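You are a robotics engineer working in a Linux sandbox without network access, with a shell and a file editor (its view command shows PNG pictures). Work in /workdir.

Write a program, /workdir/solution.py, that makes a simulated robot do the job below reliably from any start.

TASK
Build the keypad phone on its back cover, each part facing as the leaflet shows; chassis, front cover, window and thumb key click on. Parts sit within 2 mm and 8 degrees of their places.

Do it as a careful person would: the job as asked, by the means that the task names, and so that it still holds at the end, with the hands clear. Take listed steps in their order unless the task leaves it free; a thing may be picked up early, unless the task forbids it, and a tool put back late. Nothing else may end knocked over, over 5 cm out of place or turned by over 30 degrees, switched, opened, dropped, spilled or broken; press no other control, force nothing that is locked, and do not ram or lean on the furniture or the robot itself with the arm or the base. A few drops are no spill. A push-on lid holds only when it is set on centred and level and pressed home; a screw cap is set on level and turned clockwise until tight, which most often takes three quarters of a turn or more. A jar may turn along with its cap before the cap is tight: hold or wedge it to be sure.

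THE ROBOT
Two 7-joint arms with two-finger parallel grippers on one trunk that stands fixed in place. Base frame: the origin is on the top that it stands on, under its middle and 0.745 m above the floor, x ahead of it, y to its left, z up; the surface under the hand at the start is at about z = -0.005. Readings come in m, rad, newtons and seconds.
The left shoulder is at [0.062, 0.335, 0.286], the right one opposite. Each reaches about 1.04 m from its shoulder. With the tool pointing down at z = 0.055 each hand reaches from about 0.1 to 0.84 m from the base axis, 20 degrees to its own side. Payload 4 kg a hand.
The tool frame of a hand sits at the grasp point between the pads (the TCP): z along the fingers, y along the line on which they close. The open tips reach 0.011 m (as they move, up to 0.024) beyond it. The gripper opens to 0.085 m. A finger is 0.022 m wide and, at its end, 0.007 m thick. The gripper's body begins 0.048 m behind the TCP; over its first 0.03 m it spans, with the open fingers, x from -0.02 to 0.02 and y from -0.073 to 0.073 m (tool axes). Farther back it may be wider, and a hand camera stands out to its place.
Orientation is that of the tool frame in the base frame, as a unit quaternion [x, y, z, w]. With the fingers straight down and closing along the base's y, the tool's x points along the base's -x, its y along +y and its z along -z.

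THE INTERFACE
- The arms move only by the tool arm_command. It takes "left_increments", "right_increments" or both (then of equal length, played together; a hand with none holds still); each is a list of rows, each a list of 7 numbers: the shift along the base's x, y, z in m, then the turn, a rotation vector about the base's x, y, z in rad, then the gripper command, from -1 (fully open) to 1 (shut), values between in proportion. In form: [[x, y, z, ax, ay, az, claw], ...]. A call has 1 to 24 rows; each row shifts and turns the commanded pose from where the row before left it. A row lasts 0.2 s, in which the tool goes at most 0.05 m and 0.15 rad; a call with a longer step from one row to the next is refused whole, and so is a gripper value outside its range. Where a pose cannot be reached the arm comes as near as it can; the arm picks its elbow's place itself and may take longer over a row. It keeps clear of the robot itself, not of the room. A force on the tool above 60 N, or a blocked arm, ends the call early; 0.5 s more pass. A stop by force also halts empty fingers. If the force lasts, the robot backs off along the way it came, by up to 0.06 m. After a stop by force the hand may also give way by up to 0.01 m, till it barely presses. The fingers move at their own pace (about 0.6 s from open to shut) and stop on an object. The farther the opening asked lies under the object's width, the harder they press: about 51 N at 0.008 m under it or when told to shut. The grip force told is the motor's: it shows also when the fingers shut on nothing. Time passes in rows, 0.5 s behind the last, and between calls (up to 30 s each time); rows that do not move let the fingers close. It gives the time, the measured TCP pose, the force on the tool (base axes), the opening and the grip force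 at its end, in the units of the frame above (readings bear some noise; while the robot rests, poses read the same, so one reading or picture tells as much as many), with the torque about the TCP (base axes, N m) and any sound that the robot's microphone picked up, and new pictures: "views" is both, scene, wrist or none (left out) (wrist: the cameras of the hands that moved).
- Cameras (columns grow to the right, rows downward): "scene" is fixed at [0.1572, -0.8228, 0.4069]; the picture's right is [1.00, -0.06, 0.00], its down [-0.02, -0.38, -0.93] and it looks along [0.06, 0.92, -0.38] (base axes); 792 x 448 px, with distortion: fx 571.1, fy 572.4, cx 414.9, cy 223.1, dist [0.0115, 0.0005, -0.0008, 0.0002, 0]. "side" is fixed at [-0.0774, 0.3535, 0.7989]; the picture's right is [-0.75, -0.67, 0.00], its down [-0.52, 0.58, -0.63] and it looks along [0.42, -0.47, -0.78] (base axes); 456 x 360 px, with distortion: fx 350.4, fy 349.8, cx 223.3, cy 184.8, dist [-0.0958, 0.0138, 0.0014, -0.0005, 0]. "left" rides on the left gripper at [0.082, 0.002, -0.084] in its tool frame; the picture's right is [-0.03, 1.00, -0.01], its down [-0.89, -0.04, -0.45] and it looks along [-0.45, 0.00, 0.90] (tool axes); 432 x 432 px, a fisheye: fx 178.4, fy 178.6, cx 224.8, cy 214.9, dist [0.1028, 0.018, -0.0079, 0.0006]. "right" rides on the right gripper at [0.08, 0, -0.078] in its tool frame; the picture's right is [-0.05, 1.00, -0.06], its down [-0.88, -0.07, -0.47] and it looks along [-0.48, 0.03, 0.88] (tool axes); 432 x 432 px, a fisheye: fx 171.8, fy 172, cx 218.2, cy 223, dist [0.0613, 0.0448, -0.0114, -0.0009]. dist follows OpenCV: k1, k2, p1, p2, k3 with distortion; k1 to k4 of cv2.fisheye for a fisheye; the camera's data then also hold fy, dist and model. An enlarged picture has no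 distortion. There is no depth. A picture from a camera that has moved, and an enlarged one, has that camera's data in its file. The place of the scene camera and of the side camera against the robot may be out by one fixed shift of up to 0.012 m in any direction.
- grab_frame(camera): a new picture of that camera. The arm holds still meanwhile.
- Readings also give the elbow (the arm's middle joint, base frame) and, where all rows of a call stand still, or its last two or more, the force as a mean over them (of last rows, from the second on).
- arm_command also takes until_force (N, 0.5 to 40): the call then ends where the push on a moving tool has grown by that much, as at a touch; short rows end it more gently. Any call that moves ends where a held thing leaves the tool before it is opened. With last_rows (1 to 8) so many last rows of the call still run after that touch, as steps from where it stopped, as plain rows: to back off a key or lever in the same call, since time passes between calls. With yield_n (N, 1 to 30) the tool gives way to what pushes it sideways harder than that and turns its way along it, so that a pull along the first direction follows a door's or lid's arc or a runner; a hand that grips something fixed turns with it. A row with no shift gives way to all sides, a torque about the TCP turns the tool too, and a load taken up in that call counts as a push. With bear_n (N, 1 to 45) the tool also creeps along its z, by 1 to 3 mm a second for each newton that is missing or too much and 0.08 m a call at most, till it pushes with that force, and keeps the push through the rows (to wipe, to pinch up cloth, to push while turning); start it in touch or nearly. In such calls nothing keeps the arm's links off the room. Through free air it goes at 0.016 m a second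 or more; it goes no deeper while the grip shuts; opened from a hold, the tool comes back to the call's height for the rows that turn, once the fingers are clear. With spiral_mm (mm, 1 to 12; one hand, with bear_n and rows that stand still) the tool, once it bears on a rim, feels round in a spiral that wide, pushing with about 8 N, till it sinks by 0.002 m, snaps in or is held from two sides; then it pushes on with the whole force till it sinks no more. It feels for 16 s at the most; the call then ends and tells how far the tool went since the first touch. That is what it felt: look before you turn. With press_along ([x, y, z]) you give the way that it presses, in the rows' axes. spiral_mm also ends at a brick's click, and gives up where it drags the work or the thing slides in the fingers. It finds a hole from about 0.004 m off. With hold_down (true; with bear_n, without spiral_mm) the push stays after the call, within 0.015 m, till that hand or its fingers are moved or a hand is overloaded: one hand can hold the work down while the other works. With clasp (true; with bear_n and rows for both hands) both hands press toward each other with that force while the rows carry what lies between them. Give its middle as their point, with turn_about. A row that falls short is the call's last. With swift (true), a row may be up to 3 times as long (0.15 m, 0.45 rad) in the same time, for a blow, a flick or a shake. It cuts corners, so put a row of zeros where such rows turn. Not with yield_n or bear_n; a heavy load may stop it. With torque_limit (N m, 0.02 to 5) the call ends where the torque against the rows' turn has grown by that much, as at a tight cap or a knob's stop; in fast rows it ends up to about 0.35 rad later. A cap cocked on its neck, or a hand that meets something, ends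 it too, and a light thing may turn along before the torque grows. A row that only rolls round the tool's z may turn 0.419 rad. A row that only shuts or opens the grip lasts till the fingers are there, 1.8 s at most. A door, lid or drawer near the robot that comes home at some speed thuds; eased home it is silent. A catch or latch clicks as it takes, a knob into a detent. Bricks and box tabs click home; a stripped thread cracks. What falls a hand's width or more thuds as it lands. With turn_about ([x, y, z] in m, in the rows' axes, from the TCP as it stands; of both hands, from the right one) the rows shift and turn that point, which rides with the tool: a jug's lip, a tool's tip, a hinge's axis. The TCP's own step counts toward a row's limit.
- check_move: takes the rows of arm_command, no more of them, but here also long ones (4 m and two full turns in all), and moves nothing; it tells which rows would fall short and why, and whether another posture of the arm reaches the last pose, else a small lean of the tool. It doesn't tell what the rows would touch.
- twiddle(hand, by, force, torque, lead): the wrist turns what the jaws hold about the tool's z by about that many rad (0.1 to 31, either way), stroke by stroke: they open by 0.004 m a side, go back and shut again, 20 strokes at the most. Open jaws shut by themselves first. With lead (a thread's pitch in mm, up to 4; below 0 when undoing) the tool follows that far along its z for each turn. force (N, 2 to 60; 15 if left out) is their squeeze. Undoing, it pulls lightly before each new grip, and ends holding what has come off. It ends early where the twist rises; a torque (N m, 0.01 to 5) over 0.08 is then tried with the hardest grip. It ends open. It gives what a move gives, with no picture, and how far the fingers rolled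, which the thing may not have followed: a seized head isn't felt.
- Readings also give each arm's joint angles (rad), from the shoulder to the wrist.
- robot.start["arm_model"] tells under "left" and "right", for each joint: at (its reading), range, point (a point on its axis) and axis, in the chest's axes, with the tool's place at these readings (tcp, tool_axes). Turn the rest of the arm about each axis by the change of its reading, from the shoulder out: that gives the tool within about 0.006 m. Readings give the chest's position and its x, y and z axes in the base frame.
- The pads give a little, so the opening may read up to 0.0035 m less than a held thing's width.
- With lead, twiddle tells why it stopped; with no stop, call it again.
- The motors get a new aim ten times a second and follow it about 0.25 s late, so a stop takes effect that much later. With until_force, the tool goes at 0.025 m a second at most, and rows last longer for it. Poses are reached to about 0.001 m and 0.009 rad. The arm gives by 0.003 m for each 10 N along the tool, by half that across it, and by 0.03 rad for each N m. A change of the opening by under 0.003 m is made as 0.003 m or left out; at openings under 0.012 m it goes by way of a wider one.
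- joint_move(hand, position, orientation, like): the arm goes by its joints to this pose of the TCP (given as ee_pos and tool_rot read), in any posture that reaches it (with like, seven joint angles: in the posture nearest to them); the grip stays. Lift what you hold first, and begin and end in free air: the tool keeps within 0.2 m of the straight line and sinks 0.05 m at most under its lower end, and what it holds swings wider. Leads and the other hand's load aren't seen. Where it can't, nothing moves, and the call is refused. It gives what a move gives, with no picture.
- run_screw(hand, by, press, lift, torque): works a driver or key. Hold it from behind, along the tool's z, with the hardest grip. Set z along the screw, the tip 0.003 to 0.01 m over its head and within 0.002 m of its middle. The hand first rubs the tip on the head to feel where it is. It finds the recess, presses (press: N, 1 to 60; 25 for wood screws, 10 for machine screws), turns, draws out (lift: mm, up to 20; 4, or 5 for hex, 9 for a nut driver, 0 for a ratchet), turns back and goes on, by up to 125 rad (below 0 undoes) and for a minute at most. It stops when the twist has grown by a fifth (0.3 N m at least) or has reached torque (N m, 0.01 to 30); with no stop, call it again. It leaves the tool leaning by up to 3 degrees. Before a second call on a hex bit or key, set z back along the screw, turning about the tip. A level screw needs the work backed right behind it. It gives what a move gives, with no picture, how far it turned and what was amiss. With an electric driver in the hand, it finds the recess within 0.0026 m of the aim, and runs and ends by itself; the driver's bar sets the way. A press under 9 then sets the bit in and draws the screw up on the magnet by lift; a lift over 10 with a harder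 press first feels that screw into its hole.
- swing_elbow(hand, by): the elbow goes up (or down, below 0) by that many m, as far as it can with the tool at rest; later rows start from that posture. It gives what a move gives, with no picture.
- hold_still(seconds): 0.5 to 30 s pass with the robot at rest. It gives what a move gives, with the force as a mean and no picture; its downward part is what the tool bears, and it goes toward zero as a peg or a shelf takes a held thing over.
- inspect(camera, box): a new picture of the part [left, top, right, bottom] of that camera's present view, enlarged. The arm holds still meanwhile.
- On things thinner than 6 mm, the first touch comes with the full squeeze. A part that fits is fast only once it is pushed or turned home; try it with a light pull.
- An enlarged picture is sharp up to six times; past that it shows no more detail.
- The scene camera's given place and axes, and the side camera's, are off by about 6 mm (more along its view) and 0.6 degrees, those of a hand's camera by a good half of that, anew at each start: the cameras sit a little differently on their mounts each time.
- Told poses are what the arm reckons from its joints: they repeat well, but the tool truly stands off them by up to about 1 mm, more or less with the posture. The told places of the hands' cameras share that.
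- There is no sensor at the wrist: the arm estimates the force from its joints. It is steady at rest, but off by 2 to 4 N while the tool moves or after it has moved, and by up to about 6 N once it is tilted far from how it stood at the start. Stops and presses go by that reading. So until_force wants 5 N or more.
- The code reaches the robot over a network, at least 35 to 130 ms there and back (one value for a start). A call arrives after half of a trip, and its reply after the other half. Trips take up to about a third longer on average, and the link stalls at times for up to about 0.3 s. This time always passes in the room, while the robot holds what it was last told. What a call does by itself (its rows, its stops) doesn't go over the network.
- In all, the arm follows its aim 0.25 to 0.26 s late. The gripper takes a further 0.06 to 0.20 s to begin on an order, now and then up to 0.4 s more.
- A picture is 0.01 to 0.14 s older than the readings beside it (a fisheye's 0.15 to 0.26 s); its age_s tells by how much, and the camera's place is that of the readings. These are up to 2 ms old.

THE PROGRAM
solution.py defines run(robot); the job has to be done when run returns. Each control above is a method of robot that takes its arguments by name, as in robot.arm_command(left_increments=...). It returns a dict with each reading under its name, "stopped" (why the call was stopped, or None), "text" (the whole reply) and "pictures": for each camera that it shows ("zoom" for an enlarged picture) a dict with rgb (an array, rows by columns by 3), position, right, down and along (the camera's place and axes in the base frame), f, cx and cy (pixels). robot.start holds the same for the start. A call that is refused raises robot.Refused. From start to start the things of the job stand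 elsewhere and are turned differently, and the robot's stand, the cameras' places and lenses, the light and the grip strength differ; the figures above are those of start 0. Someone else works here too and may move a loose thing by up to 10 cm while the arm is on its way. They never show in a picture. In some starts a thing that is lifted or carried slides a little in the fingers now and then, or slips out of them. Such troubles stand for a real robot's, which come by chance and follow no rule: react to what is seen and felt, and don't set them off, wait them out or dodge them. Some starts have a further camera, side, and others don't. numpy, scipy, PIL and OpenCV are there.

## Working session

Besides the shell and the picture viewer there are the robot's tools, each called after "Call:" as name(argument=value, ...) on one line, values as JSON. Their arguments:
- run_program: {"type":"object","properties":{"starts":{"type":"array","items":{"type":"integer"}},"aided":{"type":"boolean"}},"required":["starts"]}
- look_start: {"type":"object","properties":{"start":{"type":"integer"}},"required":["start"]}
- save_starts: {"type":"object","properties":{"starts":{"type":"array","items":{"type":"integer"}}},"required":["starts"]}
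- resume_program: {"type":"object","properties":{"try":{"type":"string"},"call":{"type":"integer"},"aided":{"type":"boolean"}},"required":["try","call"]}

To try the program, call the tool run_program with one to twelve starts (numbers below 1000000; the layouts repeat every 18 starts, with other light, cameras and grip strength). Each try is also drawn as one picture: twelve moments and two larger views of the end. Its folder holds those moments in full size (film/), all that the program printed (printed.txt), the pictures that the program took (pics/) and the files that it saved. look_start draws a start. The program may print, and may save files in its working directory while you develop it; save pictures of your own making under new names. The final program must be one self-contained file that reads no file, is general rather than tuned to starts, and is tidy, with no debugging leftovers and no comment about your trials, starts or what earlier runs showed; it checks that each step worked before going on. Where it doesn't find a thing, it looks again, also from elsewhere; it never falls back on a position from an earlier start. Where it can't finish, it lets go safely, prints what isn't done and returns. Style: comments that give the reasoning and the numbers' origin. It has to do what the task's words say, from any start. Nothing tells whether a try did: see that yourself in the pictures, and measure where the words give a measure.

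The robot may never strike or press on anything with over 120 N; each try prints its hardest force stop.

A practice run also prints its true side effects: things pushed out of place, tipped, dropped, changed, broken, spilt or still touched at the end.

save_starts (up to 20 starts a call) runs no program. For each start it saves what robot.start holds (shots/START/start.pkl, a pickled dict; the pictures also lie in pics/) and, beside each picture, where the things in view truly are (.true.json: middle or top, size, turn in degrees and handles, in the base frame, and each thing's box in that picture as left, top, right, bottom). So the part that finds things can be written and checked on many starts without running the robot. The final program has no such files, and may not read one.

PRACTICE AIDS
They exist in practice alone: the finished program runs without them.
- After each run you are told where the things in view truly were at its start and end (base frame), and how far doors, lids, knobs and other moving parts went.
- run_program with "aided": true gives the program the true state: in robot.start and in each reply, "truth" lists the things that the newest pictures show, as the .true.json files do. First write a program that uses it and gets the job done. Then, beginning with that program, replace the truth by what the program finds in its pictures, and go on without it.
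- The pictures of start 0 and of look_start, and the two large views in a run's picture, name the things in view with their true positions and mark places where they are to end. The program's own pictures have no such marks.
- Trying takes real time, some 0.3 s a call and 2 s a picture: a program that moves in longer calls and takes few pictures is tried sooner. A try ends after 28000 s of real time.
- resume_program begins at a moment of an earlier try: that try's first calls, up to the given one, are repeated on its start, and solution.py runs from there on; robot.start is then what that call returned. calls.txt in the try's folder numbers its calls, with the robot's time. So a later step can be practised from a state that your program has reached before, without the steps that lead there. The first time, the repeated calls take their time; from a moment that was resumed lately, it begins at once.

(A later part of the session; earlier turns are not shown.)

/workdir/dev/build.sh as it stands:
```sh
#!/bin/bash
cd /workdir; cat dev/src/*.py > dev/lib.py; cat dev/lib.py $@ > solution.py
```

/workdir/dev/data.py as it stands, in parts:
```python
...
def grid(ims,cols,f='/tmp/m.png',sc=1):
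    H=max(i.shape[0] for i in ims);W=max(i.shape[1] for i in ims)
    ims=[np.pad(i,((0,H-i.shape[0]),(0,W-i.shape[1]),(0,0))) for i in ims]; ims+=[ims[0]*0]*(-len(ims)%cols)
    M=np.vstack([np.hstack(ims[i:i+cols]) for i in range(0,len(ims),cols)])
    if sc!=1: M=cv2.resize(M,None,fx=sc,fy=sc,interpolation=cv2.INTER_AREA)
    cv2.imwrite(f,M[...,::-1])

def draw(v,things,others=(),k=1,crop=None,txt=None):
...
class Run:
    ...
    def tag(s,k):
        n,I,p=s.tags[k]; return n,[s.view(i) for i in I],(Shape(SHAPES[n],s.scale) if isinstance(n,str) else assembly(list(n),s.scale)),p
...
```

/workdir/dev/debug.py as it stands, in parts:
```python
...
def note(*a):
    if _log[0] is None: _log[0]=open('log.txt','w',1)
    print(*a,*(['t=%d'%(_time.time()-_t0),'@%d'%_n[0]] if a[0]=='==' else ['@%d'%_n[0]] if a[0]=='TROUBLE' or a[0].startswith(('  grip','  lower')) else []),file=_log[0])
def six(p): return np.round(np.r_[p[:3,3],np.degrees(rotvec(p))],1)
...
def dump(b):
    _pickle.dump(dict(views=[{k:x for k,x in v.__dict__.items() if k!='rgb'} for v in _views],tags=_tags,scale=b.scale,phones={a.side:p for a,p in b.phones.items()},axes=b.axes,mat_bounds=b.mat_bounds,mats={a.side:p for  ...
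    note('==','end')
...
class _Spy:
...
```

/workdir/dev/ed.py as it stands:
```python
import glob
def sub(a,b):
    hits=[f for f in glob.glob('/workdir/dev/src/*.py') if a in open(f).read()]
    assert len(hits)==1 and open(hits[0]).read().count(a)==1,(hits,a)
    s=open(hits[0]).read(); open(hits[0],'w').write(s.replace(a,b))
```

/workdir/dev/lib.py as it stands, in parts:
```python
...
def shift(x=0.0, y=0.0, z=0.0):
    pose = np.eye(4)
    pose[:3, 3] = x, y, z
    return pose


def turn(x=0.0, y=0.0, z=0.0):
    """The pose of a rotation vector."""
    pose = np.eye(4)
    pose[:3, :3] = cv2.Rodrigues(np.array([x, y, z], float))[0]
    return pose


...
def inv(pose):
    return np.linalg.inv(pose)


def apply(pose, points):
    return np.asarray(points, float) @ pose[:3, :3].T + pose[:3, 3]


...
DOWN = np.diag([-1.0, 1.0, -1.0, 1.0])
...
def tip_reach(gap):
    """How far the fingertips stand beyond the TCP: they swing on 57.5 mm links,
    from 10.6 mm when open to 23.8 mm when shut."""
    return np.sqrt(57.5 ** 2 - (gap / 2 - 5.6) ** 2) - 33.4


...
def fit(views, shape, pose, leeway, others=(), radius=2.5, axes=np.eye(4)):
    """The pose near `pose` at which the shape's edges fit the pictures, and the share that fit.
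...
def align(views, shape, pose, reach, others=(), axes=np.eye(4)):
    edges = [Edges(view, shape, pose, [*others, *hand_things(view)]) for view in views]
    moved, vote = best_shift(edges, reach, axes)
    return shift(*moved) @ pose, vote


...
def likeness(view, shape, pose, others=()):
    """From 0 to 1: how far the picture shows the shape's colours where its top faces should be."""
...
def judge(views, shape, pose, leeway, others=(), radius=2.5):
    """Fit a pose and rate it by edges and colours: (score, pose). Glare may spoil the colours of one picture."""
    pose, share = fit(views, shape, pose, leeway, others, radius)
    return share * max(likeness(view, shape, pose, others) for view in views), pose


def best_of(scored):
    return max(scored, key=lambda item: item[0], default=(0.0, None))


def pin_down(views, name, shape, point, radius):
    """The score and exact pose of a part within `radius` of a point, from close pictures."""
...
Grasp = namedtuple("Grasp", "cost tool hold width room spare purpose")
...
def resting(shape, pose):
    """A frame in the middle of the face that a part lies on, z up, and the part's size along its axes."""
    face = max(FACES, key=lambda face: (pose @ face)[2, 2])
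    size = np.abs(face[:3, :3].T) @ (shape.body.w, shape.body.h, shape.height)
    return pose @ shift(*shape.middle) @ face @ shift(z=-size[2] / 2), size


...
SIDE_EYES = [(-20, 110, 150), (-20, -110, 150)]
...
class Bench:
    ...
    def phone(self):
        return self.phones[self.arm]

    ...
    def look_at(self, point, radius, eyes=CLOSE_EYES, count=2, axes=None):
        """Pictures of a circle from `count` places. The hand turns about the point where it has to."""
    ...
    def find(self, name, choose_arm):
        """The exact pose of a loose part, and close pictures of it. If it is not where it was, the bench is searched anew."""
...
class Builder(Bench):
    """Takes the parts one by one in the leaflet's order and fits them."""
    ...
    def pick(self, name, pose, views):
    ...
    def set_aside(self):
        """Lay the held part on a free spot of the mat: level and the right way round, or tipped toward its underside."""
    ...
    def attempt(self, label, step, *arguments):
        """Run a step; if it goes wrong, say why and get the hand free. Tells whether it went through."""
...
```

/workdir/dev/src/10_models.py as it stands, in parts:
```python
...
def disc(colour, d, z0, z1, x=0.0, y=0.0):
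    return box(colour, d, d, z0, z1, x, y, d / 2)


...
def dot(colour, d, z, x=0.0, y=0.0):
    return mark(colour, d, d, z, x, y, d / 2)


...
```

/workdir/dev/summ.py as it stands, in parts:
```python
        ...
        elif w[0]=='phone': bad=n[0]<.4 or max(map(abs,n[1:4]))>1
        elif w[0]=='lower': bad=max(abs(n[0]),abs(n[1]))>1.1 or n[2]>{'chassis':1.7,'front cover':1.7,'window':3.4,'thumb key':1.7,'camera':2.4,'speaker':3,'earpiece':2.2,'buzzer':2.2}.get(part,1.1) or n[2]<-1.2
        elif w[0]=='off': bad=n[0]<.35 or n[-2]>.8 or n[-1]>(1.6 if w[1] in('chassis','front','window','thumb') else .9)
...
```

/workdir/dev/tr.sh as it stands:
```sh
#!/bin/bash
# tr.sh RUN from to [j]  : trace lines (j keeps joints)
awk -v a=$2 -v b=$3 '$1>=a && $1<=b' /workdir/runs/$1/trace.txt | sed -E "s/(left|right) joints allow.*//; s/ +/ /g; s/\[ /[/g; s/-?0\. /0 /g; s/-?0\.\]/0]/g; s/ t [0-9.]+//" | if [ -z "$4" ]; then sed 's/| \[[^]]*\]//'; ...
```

```bash
cd /workdir; awk '/^== speaker/{p=1} /^== earpiece/{p=0} p' runs/021_start20/log.txt | grep -E "off|look|held|lower|press|phone" | sed -E 's/ +/ /g; s/-?0\. /0 /g' | cut -c1-110; grep -n "snap" runs/021_start20/log.txt | cut -c1-80
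```

```text
 look speaker [377.54 148.8 3.98] 0.81 [378.8 152.5 0.6 0 0 0 ] #6
 held 0.61 [-0.3 0 -0.1 0 0 0 ] slid 0.50 1.5 [ 1.4 -0.3 -3.5 0 -5.1 0 ]
 phone 0.75 [0.1 0.1 0 0 0 0.1] #9
 held 0.62 [0 0 0 0 0 0.] slid 0.48 3.0 [ 1.8 -0.1 -3.7 0 -15.6 0 ]
 lower [ 0.11 -0.76 2.79] behind 5.3 [-3.2 0.6 10.9] gap 19.2 @136
 look phone 0.55 [ 0 -0.1 0 0 0 -0.1] #11
 off speaker 0.44 [-0.3 0.3 0 2.5 0 0 ] [0.39 0.4 ]
 off camera 0.49 [ 0.2 0.3 0.1 0 0 0 ] [0.4 0.13]
 look battery [321.7 178.21 3.98] 0.70 [ 322.3 179.6 -0.1 0 0 -110.5] #12
 !! None stopped in row 1 (left hand): the held thing left the tool; the commanded pose is now the measured on
TROUBLE battery stopped in row 1 (left hand): the held thing left the tool; the commanded pose is now the meas
 look battery [322.49 179.03 3.98] 0.70 [ 322.3 179.1 -0.1 0 0 -111.4] #14
 held 0.54 [0 0 0 0 -0.1 0 ] slid 0.51 1.4 [-1.9 -0.2 3.8 0 -0.6 0 ]
 phone 0.76 [0 0.2 0 0 0 0.1] #17
 held 0.60 [ 0 0 0 0 0 0.] slid 0.61 0.2 [ 0 0 -0.2 0 -0.4 0 ]
 lower [-0.07 0.08 0.1 ] behind 3.6 [-1.5 0.8 7.2] gap 34.7 @188
 look phone 0.59 [0 -0.2 0 0 0 -0.1] #19
 off battery 0.72 [0 0 0 0.2 0 -0.1] [0.08 0.1 ]
 off speaker 0.44 [-0.3 0.3 -0.1 2.5 0 0 ] [0.38 0.28]
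 off camera 0.49 [ 0.2 0.3 0.1 -0.1 0.1 0.3] [0.45 0.09]
 look chassis [253.04 318.13 3.98] 0.80 [253.7 318.6 -2. -1. 2.9 127.4] #20
 !! None stopped in row 10 (right hand): the held thing left the tool; the commanded pose is now the measured 
TROUBLE chassis stopped in row 10 (right hand): the held thing left the tool; the commanded pose is now the me
 look chassis [264.97 206.69 3.98] 0.73 [272.3 235.8 -0.1 0 0 176.7] #22
 look chassis [272.3 235.77 3.28] 0.76 [272.2 235.8 -0.2 0 -0.1 176.7] #23
 !! None stopped in row 7 (right hand): the held thing left the tool; the commanded pose is now the measured o
TROUBLE chassis stopped in row 7 (right hand): the held thing left the tool; the commanded pose is now the mea
 look chassis [276.78 127.92 3.98] 0.74 [ 276.3 164.5 5.6 -2.3 -7.2 -152.9] #25
 look chassis [276.35 164.87 9.02] 0.77 [ 276.6 164.5 5.6 -2.4 -7.1 -152.8] #26
 held 0.71 [ 0 -0.1 0 0 0.1 -0.1] slid 0.72 0.0 [ 0.1 -0.1 -0.1 0 0.1 -0.1]
 phone 0.86 [-0.1 0.1 0 0 0 0 ] #29
 held 0.73 [ 0 0 0 0 0.1 0 ] slid 0.74 0.2 [ 0 0 -0.2 0 0 0 ]
 lower [0.45 0.52 0.8 ] behind 3.7 [ 0.3 -1.1 7.9] gap 50.4 @279
 look phone 0.54 [-0.8 0.6 0.5 0.1 0 0.4] #31
 off chassis 0.78 [ 0.1 -0.1 0.6 0.9 -0.7 -0.2] [0.37 1.76]
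 press [-0.55 0.23 -0.05] [-3. -5.6 51.8] False
 look phone 0.59 [ 0.9 -0.2 0.7 0.1 0 -0.5] #32
 off chassis 0.76 [ 0.1 -0.1 0.6 0.6 -0.6 -0.1] [0.27 1.46]
167:   !! snap None [277.3  11.8  46. ] [-1.   1.6 13.9]
190:   !! snap None [296.8  10.3  47.5] [-1.7  0.3  5.4]
202:   !! snap None [260.8  14.3  45.6] [-0.5 -1.5  4.7]
```

```bash
cd /workdir && cat > dev/_a.py <<'E'
from data import *
R=Run('021_start20'); g=lambda im:(255*(im/255.)**.6).astype(np.uint8)
ims=[g(R.tag(19)[1][0].rgb),g(R.tag(30)[1][0].rgb)]+[g(v.rgb) for v in R.tag(32)[1]]
grid([cv2.resize(i,None,fx=1.15,fy=1.15,interpolation=cv2.INTER_CUBIC) for i in ims],4)
E
dev/py dev/_a.py; dev/tr.sh 021_start20 276 300 | grep -v "80.0 ->" | cut -c1-120; grep -h -B3 -A1 "off chassis" runs/01[78]*/log.txt | grep -E "lower|off|press" | sed -E 's/ +/ /g; s/-?0\. /0 /g' | cut -c1-70 | head -24
```

```text
276 arm r 4 [0 0 -6.] [0 0 0] 47.3 -> [281.3 13.4 31.3] [1.2 0.3 1.1] 50.4 17.5  
277 arm r 2 [0 0 -2.] [0 0 0] 47.3 -> [281. 12.9 29.2] [1.1 0.4 1.9] 50.4 18.2  
278 arm r 2 [0 0 -2.] [0 0 0] 47.3 -> [281. 13.1 28.9] [0.8 -0.3 5.2] 50.4 17.6  
279 arm r 2 [0 0 -2.] [0 0 0] 47.3 -> [281.1 13.1 28.7] [0.3 -1.1 7.9] 50.4 18.0  
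280 arm r 3 [0 0 3.] [0 0 0] 47.3 -> [281.1 13.1 28.8] [0.8 -0.1 3.9] 50.4 18.0  
281 arm r 4 [0 0 0] [0 0 0] 54.3 -> [281.5 13.3 27.8] [0.6 0.5 1.1] 54.7 0.0  
282 arm r 4 [-0.1 0 16. ] [0 0 0] 54.3 -> [280.9 13.4 44.3] [1.1 -0.9 0.5] 54.7 0.1  
283 arm r 1 [0 0 21.] [0 0 0] 54.3 -> [281.2 13.1 65.6] [2.3 1.6 -0.6] 54.7 0.0  
291 arm r 7 [-25. 59. -53.4] [0 -0.2 0.3] 0.0 -> [280.9 13.4 41.4] [1.6 0.4 1.3] 0.0 60.2  
292 arm r 5 [0 0 -7.] [0 0 0] 0.0 -> [281. 13.8 36.4] [1.5 -0.4 6.6] 0.0 69.4  
293 arm r 3 [0 -0.1 -3. ] [0 0 0] 0.0 -> [281. 13.8 36.1] [0.5 -1.8 12.9] 0.0 69.2  
294 arm r 3 [-0.2 -0.3 -3. ] [0 0 0] 0.0 -> [281. 13.8 35.9] [-0.6 -2.2 19.7] 0.0 69.7  
295 arm r 3 [-0.3 -0.4 -3. ] [0 0 0] 0.0 -> [281. 13.8 35.9] [-1.3 -3.3 24.1] 0.0 70.2  
296 arm r 3 [-0.4 -0.6 -3. ] [0 0 0] 0.0 -> [280.9 13.6 35.8] [-0.5 -4. 30.3] 0.0 69.7  
297 arm r 3 [-0.3 -0.7 -3. ] [0 0 0] 0.0 -> [280.9 13.6 35.7] [-1.5 -5.7 37.1] 0.0 69.3  
298 arm r 3 [-0.5 -0.9 -3. ] [0 0 0] 0.0 -> [280.8 13.6 35.6] [-1.9 -5.7 43.3] 0.0 69.5  
299 arm r 3 [-0.5 -0.9 -3. ] [0 0 0] 0.0 -> [280.7 13.5 35.6] [-2.6 -5.4 49.2] 0.0 69.5  
300 arm r 2 [-0.6 -0.9 -1.6] [0 0 0] 0.0 -> [280.7 13.5 35.5] [-1.4 -5.2 53.1] 0.0 69.5  
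 lower [0.31 0.31 0.8 ] behind 3.8 [-3.5 -2.5 7.7] gap 52.9
 off chassis 0.69 [ 0 0 0.5 -0.1 -0.3 0 ] [0.03 0.7 ]
 press [-0.45 0.06 -0.9 ] [-2.3 -4. 30.7] True
 off chassis 0.71 [ 0 0 0 0 -0.3 0 ] [0.05 0.15]
 lower [0.34 0.44 1.46] behind 4.5 [-1. -1.6 8.3] gap 54.3
 off chassis 0.81 [0 0 0.5 -0.1 0.1 0 ] [0.03 0.6 ]
 press [ 0.6 -0.99 -1.2 ] [-3.2 -5.5 24.5] True
 off chassis 0.80 [0 0.1 0.1 0 0.1 0 ] [0.06 0.18]
 lower [-0.16 -1.09 0.94] behind 3.7 [-0.5 -0.7 4.3] gap 52.8
 off chassis 0.65 [0 0 0.4 0 0.2 0 ] [0.05 0.58]
 press [ 0.69 -0.23 -1.32] [-2.1 2.9 17.6] True
 off chassis 0.64 [0 0.1 0 0 0.1 0 ] [0.07 0 ]
 lower [ 0.04 -0.3 0.81] behind 3.9 [-2.4 1.1 9.7] gap 53.0
 off chassis 0.68 [0 0 0.3 0 0.2 0 ] [0.04 0.44]
 press [ 0.08 -1.09 -1.6 ] [-3.5 4. 37.3] True
 off chassis 0.69 [0 0 0 0 0.2 0 ] [0.05 0.15]
 lower [0.41 0.59 1.31] behind 3.9 [-0.7 0.7 8.4] gap 52.9
 off chassis 0.78 [0 -0.1 0.6 -0.1 0.2 0 ] [0.08 0.77]
 press [ 0.16 0.43 -0.62] [-2. -5.1 29.9] True
 off chassis 0.81 [0 0 0 0.1 0.3 0 ] [0.03 0.26]
 lower [0.71 0.33 0.75] behind 4.0 [2.2 0.2 6.1] gap 50.4
 off chassis 0.78 [ 0 0 0.5 -0.1 0 0 ] [0.01 0.6 ]
 press [ 0.18 1.29 -1.19] [-1.6 -1.8 13.3] True
 off chassis 0.73 [0 0.1 0 -0.1 0 0 ] [0.07 0.13]
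```

View /tmp/m.png

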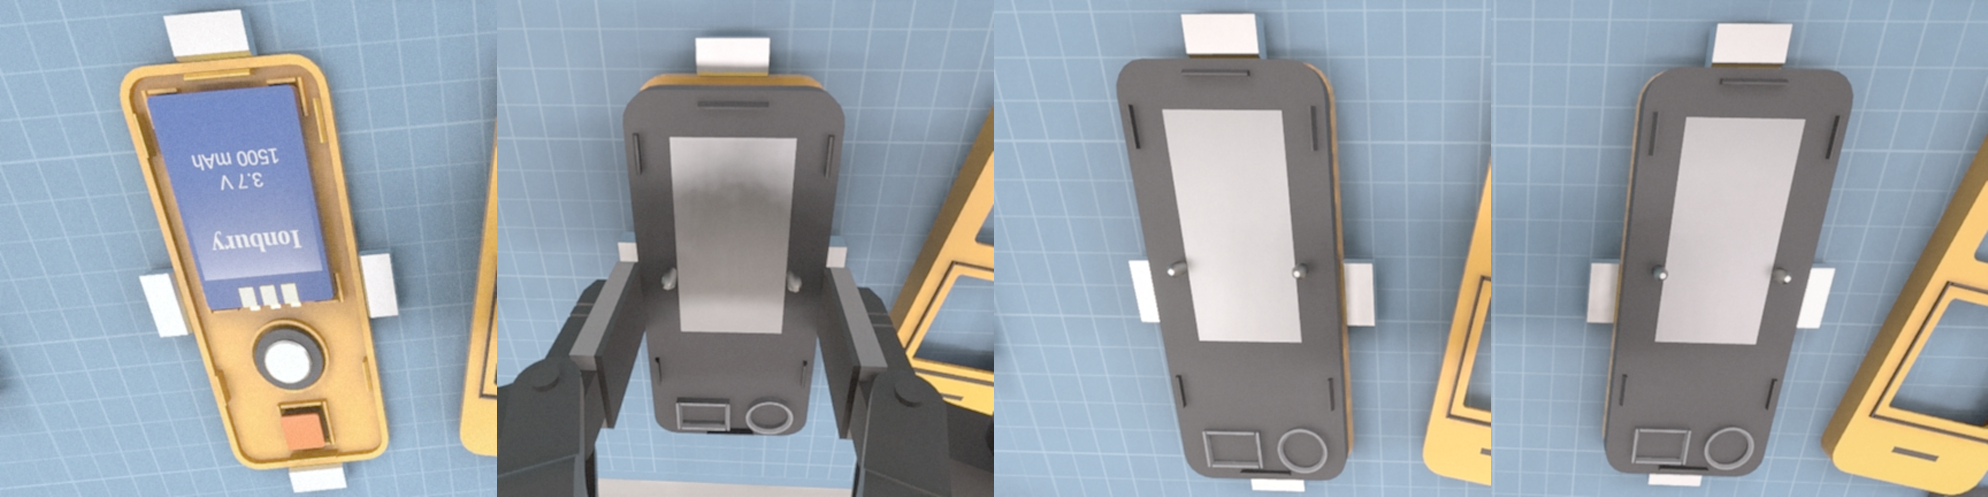

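```bash
cd /workdir && cat > dev/_e.py <<'E'
from ed import sub
sub('''            if clicks and arm.snapped or home[name] and (pressed or not clicks):
                break
''','''            if clicks:      # short of its click a part stands at least 0.5 mm high
                home[name] = arm.snapped or pressed and home[name] and found[name][1] < 0.3
            if home[name]:
                break
''')
E
dev/py dev/_e.py; cat > /tmp/exp.py <<'E'
def _exp(robot):
    b=Builder(robot)
    for arm in b.arms*2: b.attempt("parking",arm.park)
    b.attempt("c",b.prepare,b.arms[1]); arm=b.arm
    global grasps
    g0=grasps
    for name in ("speaker","buzzer","thumb key"):
        shape=b.shapes[name]
        try:
            pose,views=b.find(name,lambda *a:arm)
            grasps=lambda *a:[g._replace(purpose="turn") for g in g0(*a) if g.hold[0,2]<-0.45]
            grasps=lambda *a:[g._replace(purpose="turn") for g in g0(*a) if (g.tool@shift(x=1)-g.tool)[2,3]<-0.45]
            b.pick(name,pose,views); b.set_aside()
            pose=b.guesses[name][0][1]; note("RIM",name,six(pose))
            point=apply(pose,shape.middle)
            views=b.look_at(point,shape.radius+20)
            frame,size=resting(shape,pose)
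            up=pose[:3,2]; pose=shift(*point[:2],b.phone[2,3]+shape.radius)@turn(z=np.arctan2(up[1],up[0]))@turn(y=np.pi/2)@shift(*-shape.middle)
            s,pose=best_of(judge(views,shape,align(views,shape,shift(*point)@turn(z=a)@shift(*-point)@pose,(14,14,1))[0],[2,2,.3,.003,.003,.1]) for a in(-.2,0,.2))
            note("SEEN",name,s,six(pose),tag(name,views,pose))
            edgewise = turn(z=np.arctan2(pose[1, 2], pose[0, 2]) + np.pi / 2)
            V = b.look_at(apply(pose,shape.middle), shape.radius + 15, SIDE_EYES, axes=edgewise); note("SIDE",tag(name,V,pose))
            if s<0.25: continue
            # grip so that leaning back lays it on its top
            c=apply(pose,shape.middle); up=pose[:3,2]
            tool=shift(*c[:2],b.phone[2,3]+1+tip_reach(shape.body.w))@turn(z=np.arctan2(up[1],up[0]))@DOWN@shift(x=4)
            grasps=lambda *a:[Grasp(0,tool,inv(tool)@pose,shape.body.w,4,3,"turn")]
            b.pick(name,pose,views); b.set_aside()
            pose=b.guesses[name][0][1]; point=apply(pose,shape.middle)
            views=b.look_at(point,shape.radius+20,count=3); note("UNDER",name,tag(name,views,None))
            s,p=pin_down(views[:2],name,shape,point,shape.radius+25); note("ASUP",s,six(p),tag(name,views[:2],p))
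        except Trouble as t:
            note("EXP",name,str(t)[:60]); b.attempt("x",b.free_hand)
    dump(b)
def run(robot): _exp(_Spy(robot))
E
dev/build.sh dev/debug.py /tmp/exp.py
```

```text
(no output)
```

Call:
run_program(starts=[23])

```text
start 23: the program ran to its end; ended at 264 s after 176 calls; force stops 0; side effects: none; picture: runs/022_start23/film.png
truly, at the start (base frame, m): phone battery middle [0.356, 0.125, 0.01], turned -92.0 degrees; loudspeaker middle [0.358, 0.195, 0.01], turned -92.0 degrees; camera module middle [0.36, 0.255, 0.01], turned -92.0 degrees; buzzer motor middle [0.302, -0.084, 0.002], turned -95.0 degrees; earpiece middle [0.323, -0.134, 0.002], turned -110.0 degrees; main board middle [0.225, -0.075, 0.009], turned -99.0 degrees; screen module middle [0.187, -0.161, 0.008], turned -95.0 degrees; keypad middle [0.276, -0.164, 0.011], turned -92.0 degrees; chassis middle [0.238, 0.245, 0.006], turned 60.0 degrees; front cover middle [0.252, 0.122, 0.005], turned -69.0 degrees; screen window middle [0.188, -0.227, 0.008], turned -94.0 degrees; thumb key middle [0.322, -0.196, 0.002], turned 14.0 degrees; keypad phone leaflet middle [0.523, -0.091, 0.124], turned -90.0 degrees; back cover middle [0.264, 0.022, 0.003], turned -92.0 degrees; green round plug middle [0.291, 0.464, 0.001], turned 178.0 degrees; blue small plug middle [0.233, 0.489, -0.001], turned -154.0 degrees
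truly, at the end (base frame, m):
```

```bash
cd /workdir && grep -E "^(EXP|RIM|SEEN|SIDE|UNDER|ASUP)|grip|lower" runs/022_start23/log.txt | sed -E 's/ +/ /g; s/EXP //' | cut -c1-100
```

```text
 grip 19.5 of 20.1 [-0.2 0.3 -0.2 0.2 -0.4 0.2] [0.9 0.6 0.9] @66
 lower [0.14 0.15 1.24] behind 2.4 [-0.2 0.2 11.1] gap 19.5 @74
RIM speaker [ 210.3 183.8 14.4 -2.3 -123.9 128.7]
SEEN speaker 0.023127229774666757 [196.3 191.8 9.9 70.3 68.7 -70.2] #2
SIDE #3
 grip 12.0 of 12.0 [-0.1 0.6 -0.1 0.4 0.3 0. ] [ 0.1 -0.2 -0.1] @111
 lower [ 0.83 -0.53 1.45] behind 2.0 [1.7 0.3 4. ] gap 12.0 @118
RIM buzzer [ 279.1 -233. 14.5 -85. 24.7 -25.5]
SEEN buzzer 0.03312061594099782 [ 279.6 -224.6 5.5 -36.4 84.6 36.4] #6
SIDE #7
 grip 12.5 of 12.4 [-0.8 -0.1 -0.5 -0.1 -0. -0.2] [1. 1.5 6.2] @152
 lower [0.69 0.59 1.25] behind 2.6 [ 0.6 -0.5 7.9] gap 12.0 @160
RIM thumb key [340.5 -41.5 14.9 -87.5 1.8 -1.7]
SEEN thumb key 0.1883903133734779 [342.2 -31.2 5.1 -66.5 71. 66.5] #10
SIDE #11
```

```bash
cd /workdir && cat > dev/_a.py <<'E'
from data import *
R=Run('022_start23'); ims=[]
for k in (2,3,6,7,10,11): ims+=[v.rgb for v in R.tag(k)[1]]
grid(ims,6,sc=.6)
E
dev/py dev/_a.py
```

```text
(no output)
```

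View /tmp/m.png

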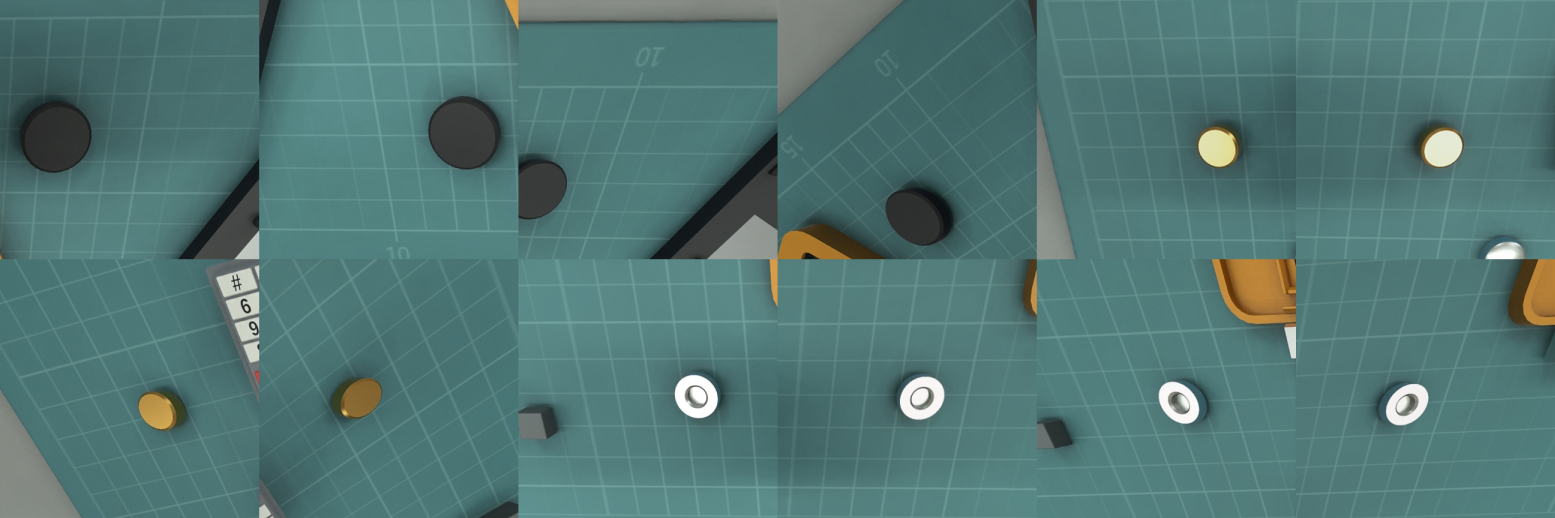

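```bash
cd /workdir; cat > dev/_e.py <<'E'
from ed import sub
sub('"thumb key": [disc("steel", 12.4, 0, 3.9)],','"thumb key": [disc("steel", 12.4, 0, 3.9), dot("grey", 6.2, 0)],')
E
dev/py dev/_e.py; dev/build.sh dev/debug.py; cat > dev/_a.py <<'E'
from data import *
import re
cases=[('022_start23',10),('022_start23',11)]
for d in sorted(glob.glob('/workdir/runs/01[78]*')+glob.glob('/workdir/runs/02[01]*')):
    for l in open(d+'/log.txt'):
        if l.startswith(' look thumb'): cases.append((d.split('/')[-1],int(l.split('#')[1])))
ims=[]
for r,k in cases:
    R=Run(r); n,V,sh,p=R.tag(k); c=apply(p,sh.middle); o=[]
    for way in(np.eye(4),turn(x=np.pi)):
        q=align(V,sh,shift(*c)@way@shift(*-sh.middle),(8,8,6))[0]; q,s=fit(V,sh,q,[2,2,2,.1,.1,.08]); o+=[s,max(likeness(v,sh,q) for v in V)]
    print(r,k,np.array(o),'%.2f'%(o[2]/o[0]))
    if len(ims)<4: ims+=[draw(v,[(sh,q)],k=3,crop=250) for v in V]
grid(ims,4)
E
dev/py dev/_a.py
```

```text
022_start23 10 [0.82 1.   0.63 0.66] 0.77
022_start23 11 [0.77 1.   0.61 0.9 ] 0.79
017_start12 69 [0.17 0.89 0.12 0.85] 0.70
017_start12 70 [0.55 0.87 0.38 0.61] 0.70
017_start4 70 [0.61 0.96 0.43 0.72] 0.70
017_start9 77 [0.52 0.83 0.35 0.59] 0.68
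018_start18 80 [0.2  0.73 0.14 0.76] 0.70
018_start18 81 [0.74 0.91 0.52 0.6 ] 0.70
018_start19 70 [0.76 0.94 0.53 0.64] 0.69
018_start19 73 [0.65 0.94 0.45 0.65] 0.70
018_start19 78 [0.63 0.95 0.44 0.62] 0.70
018_start19 83 [0.63 0.93 0.45 0.75] 0.71
018_start21 70 [0.62 0.94 0.44 0.69] 0.71
018_start24 108 [0.59 0.96 0.41 0.69] 0.71
018_start26 74 [0.67 0.98 0.47 0.75] 0.69
018_start26 76 [0.19 0.84 0.14 0.85] 0.71
018_start26 77 [0.15 0.82 0.1  0.44] 0.63
018_start26 78 [0.12 0.48 0.07 0.38] 0.60
018_start26 79 [0.72 0.98 0.51 0.73] 0.70
020_start24 6 [0.55 0.96 0.39 0.7 ] 0.72
021_start20 80 [0.61 0.97 0.46 0.62] 0.75
```

View /tmp/m.png

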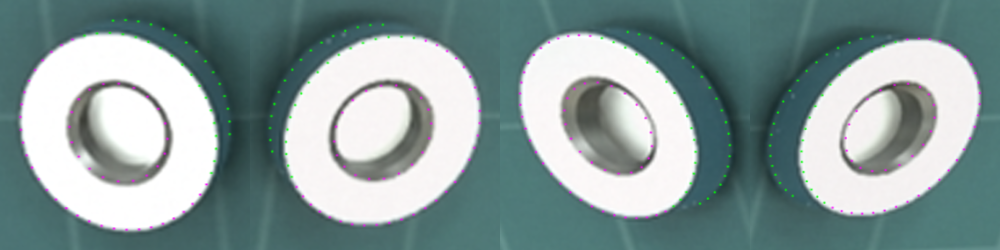

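```bash
cd /workdir && ls dev dev/src && wc -l dev/src/*.py
```

```text
dev:
_a.py
_e.py
ba.py
base0.py
build.sh
calib.pkl
calib_all.py
collect.py
colours.pkl
data.py
debug.py
ed.py
label.py
labels.pkl
layouts.py
lib.py
mont.py
ortho.py
pin_test.py
probe.py
py
refine.py
show.py
spot_test.py
src
src_017
stats_.py
summ.py
tr.sh
trial1.py

dev/src:
00_head.py
10_models.py
15_shape.py
20_view.py
30_fit.py
35_spot.py
40_calibrate.py
45_grasp.py
50_arm.py
60_bench.py
70_build.py
   84 dev/src/00_head.py
   88 dev/src/10_models.py
  144 dev/src/15_shape.py
   42 dev/src/20_view.py
  160 dev/src/30_fit.py
  207 dev/src/35_spot.py
   54 dev/src/40_calibrate.py
   71 dev/src/45_grasp.py
  194 dev/src/50_arm.py
  312 dev/src/60_bench.py
  352 dev/src/70_build.py
 1708 total
```

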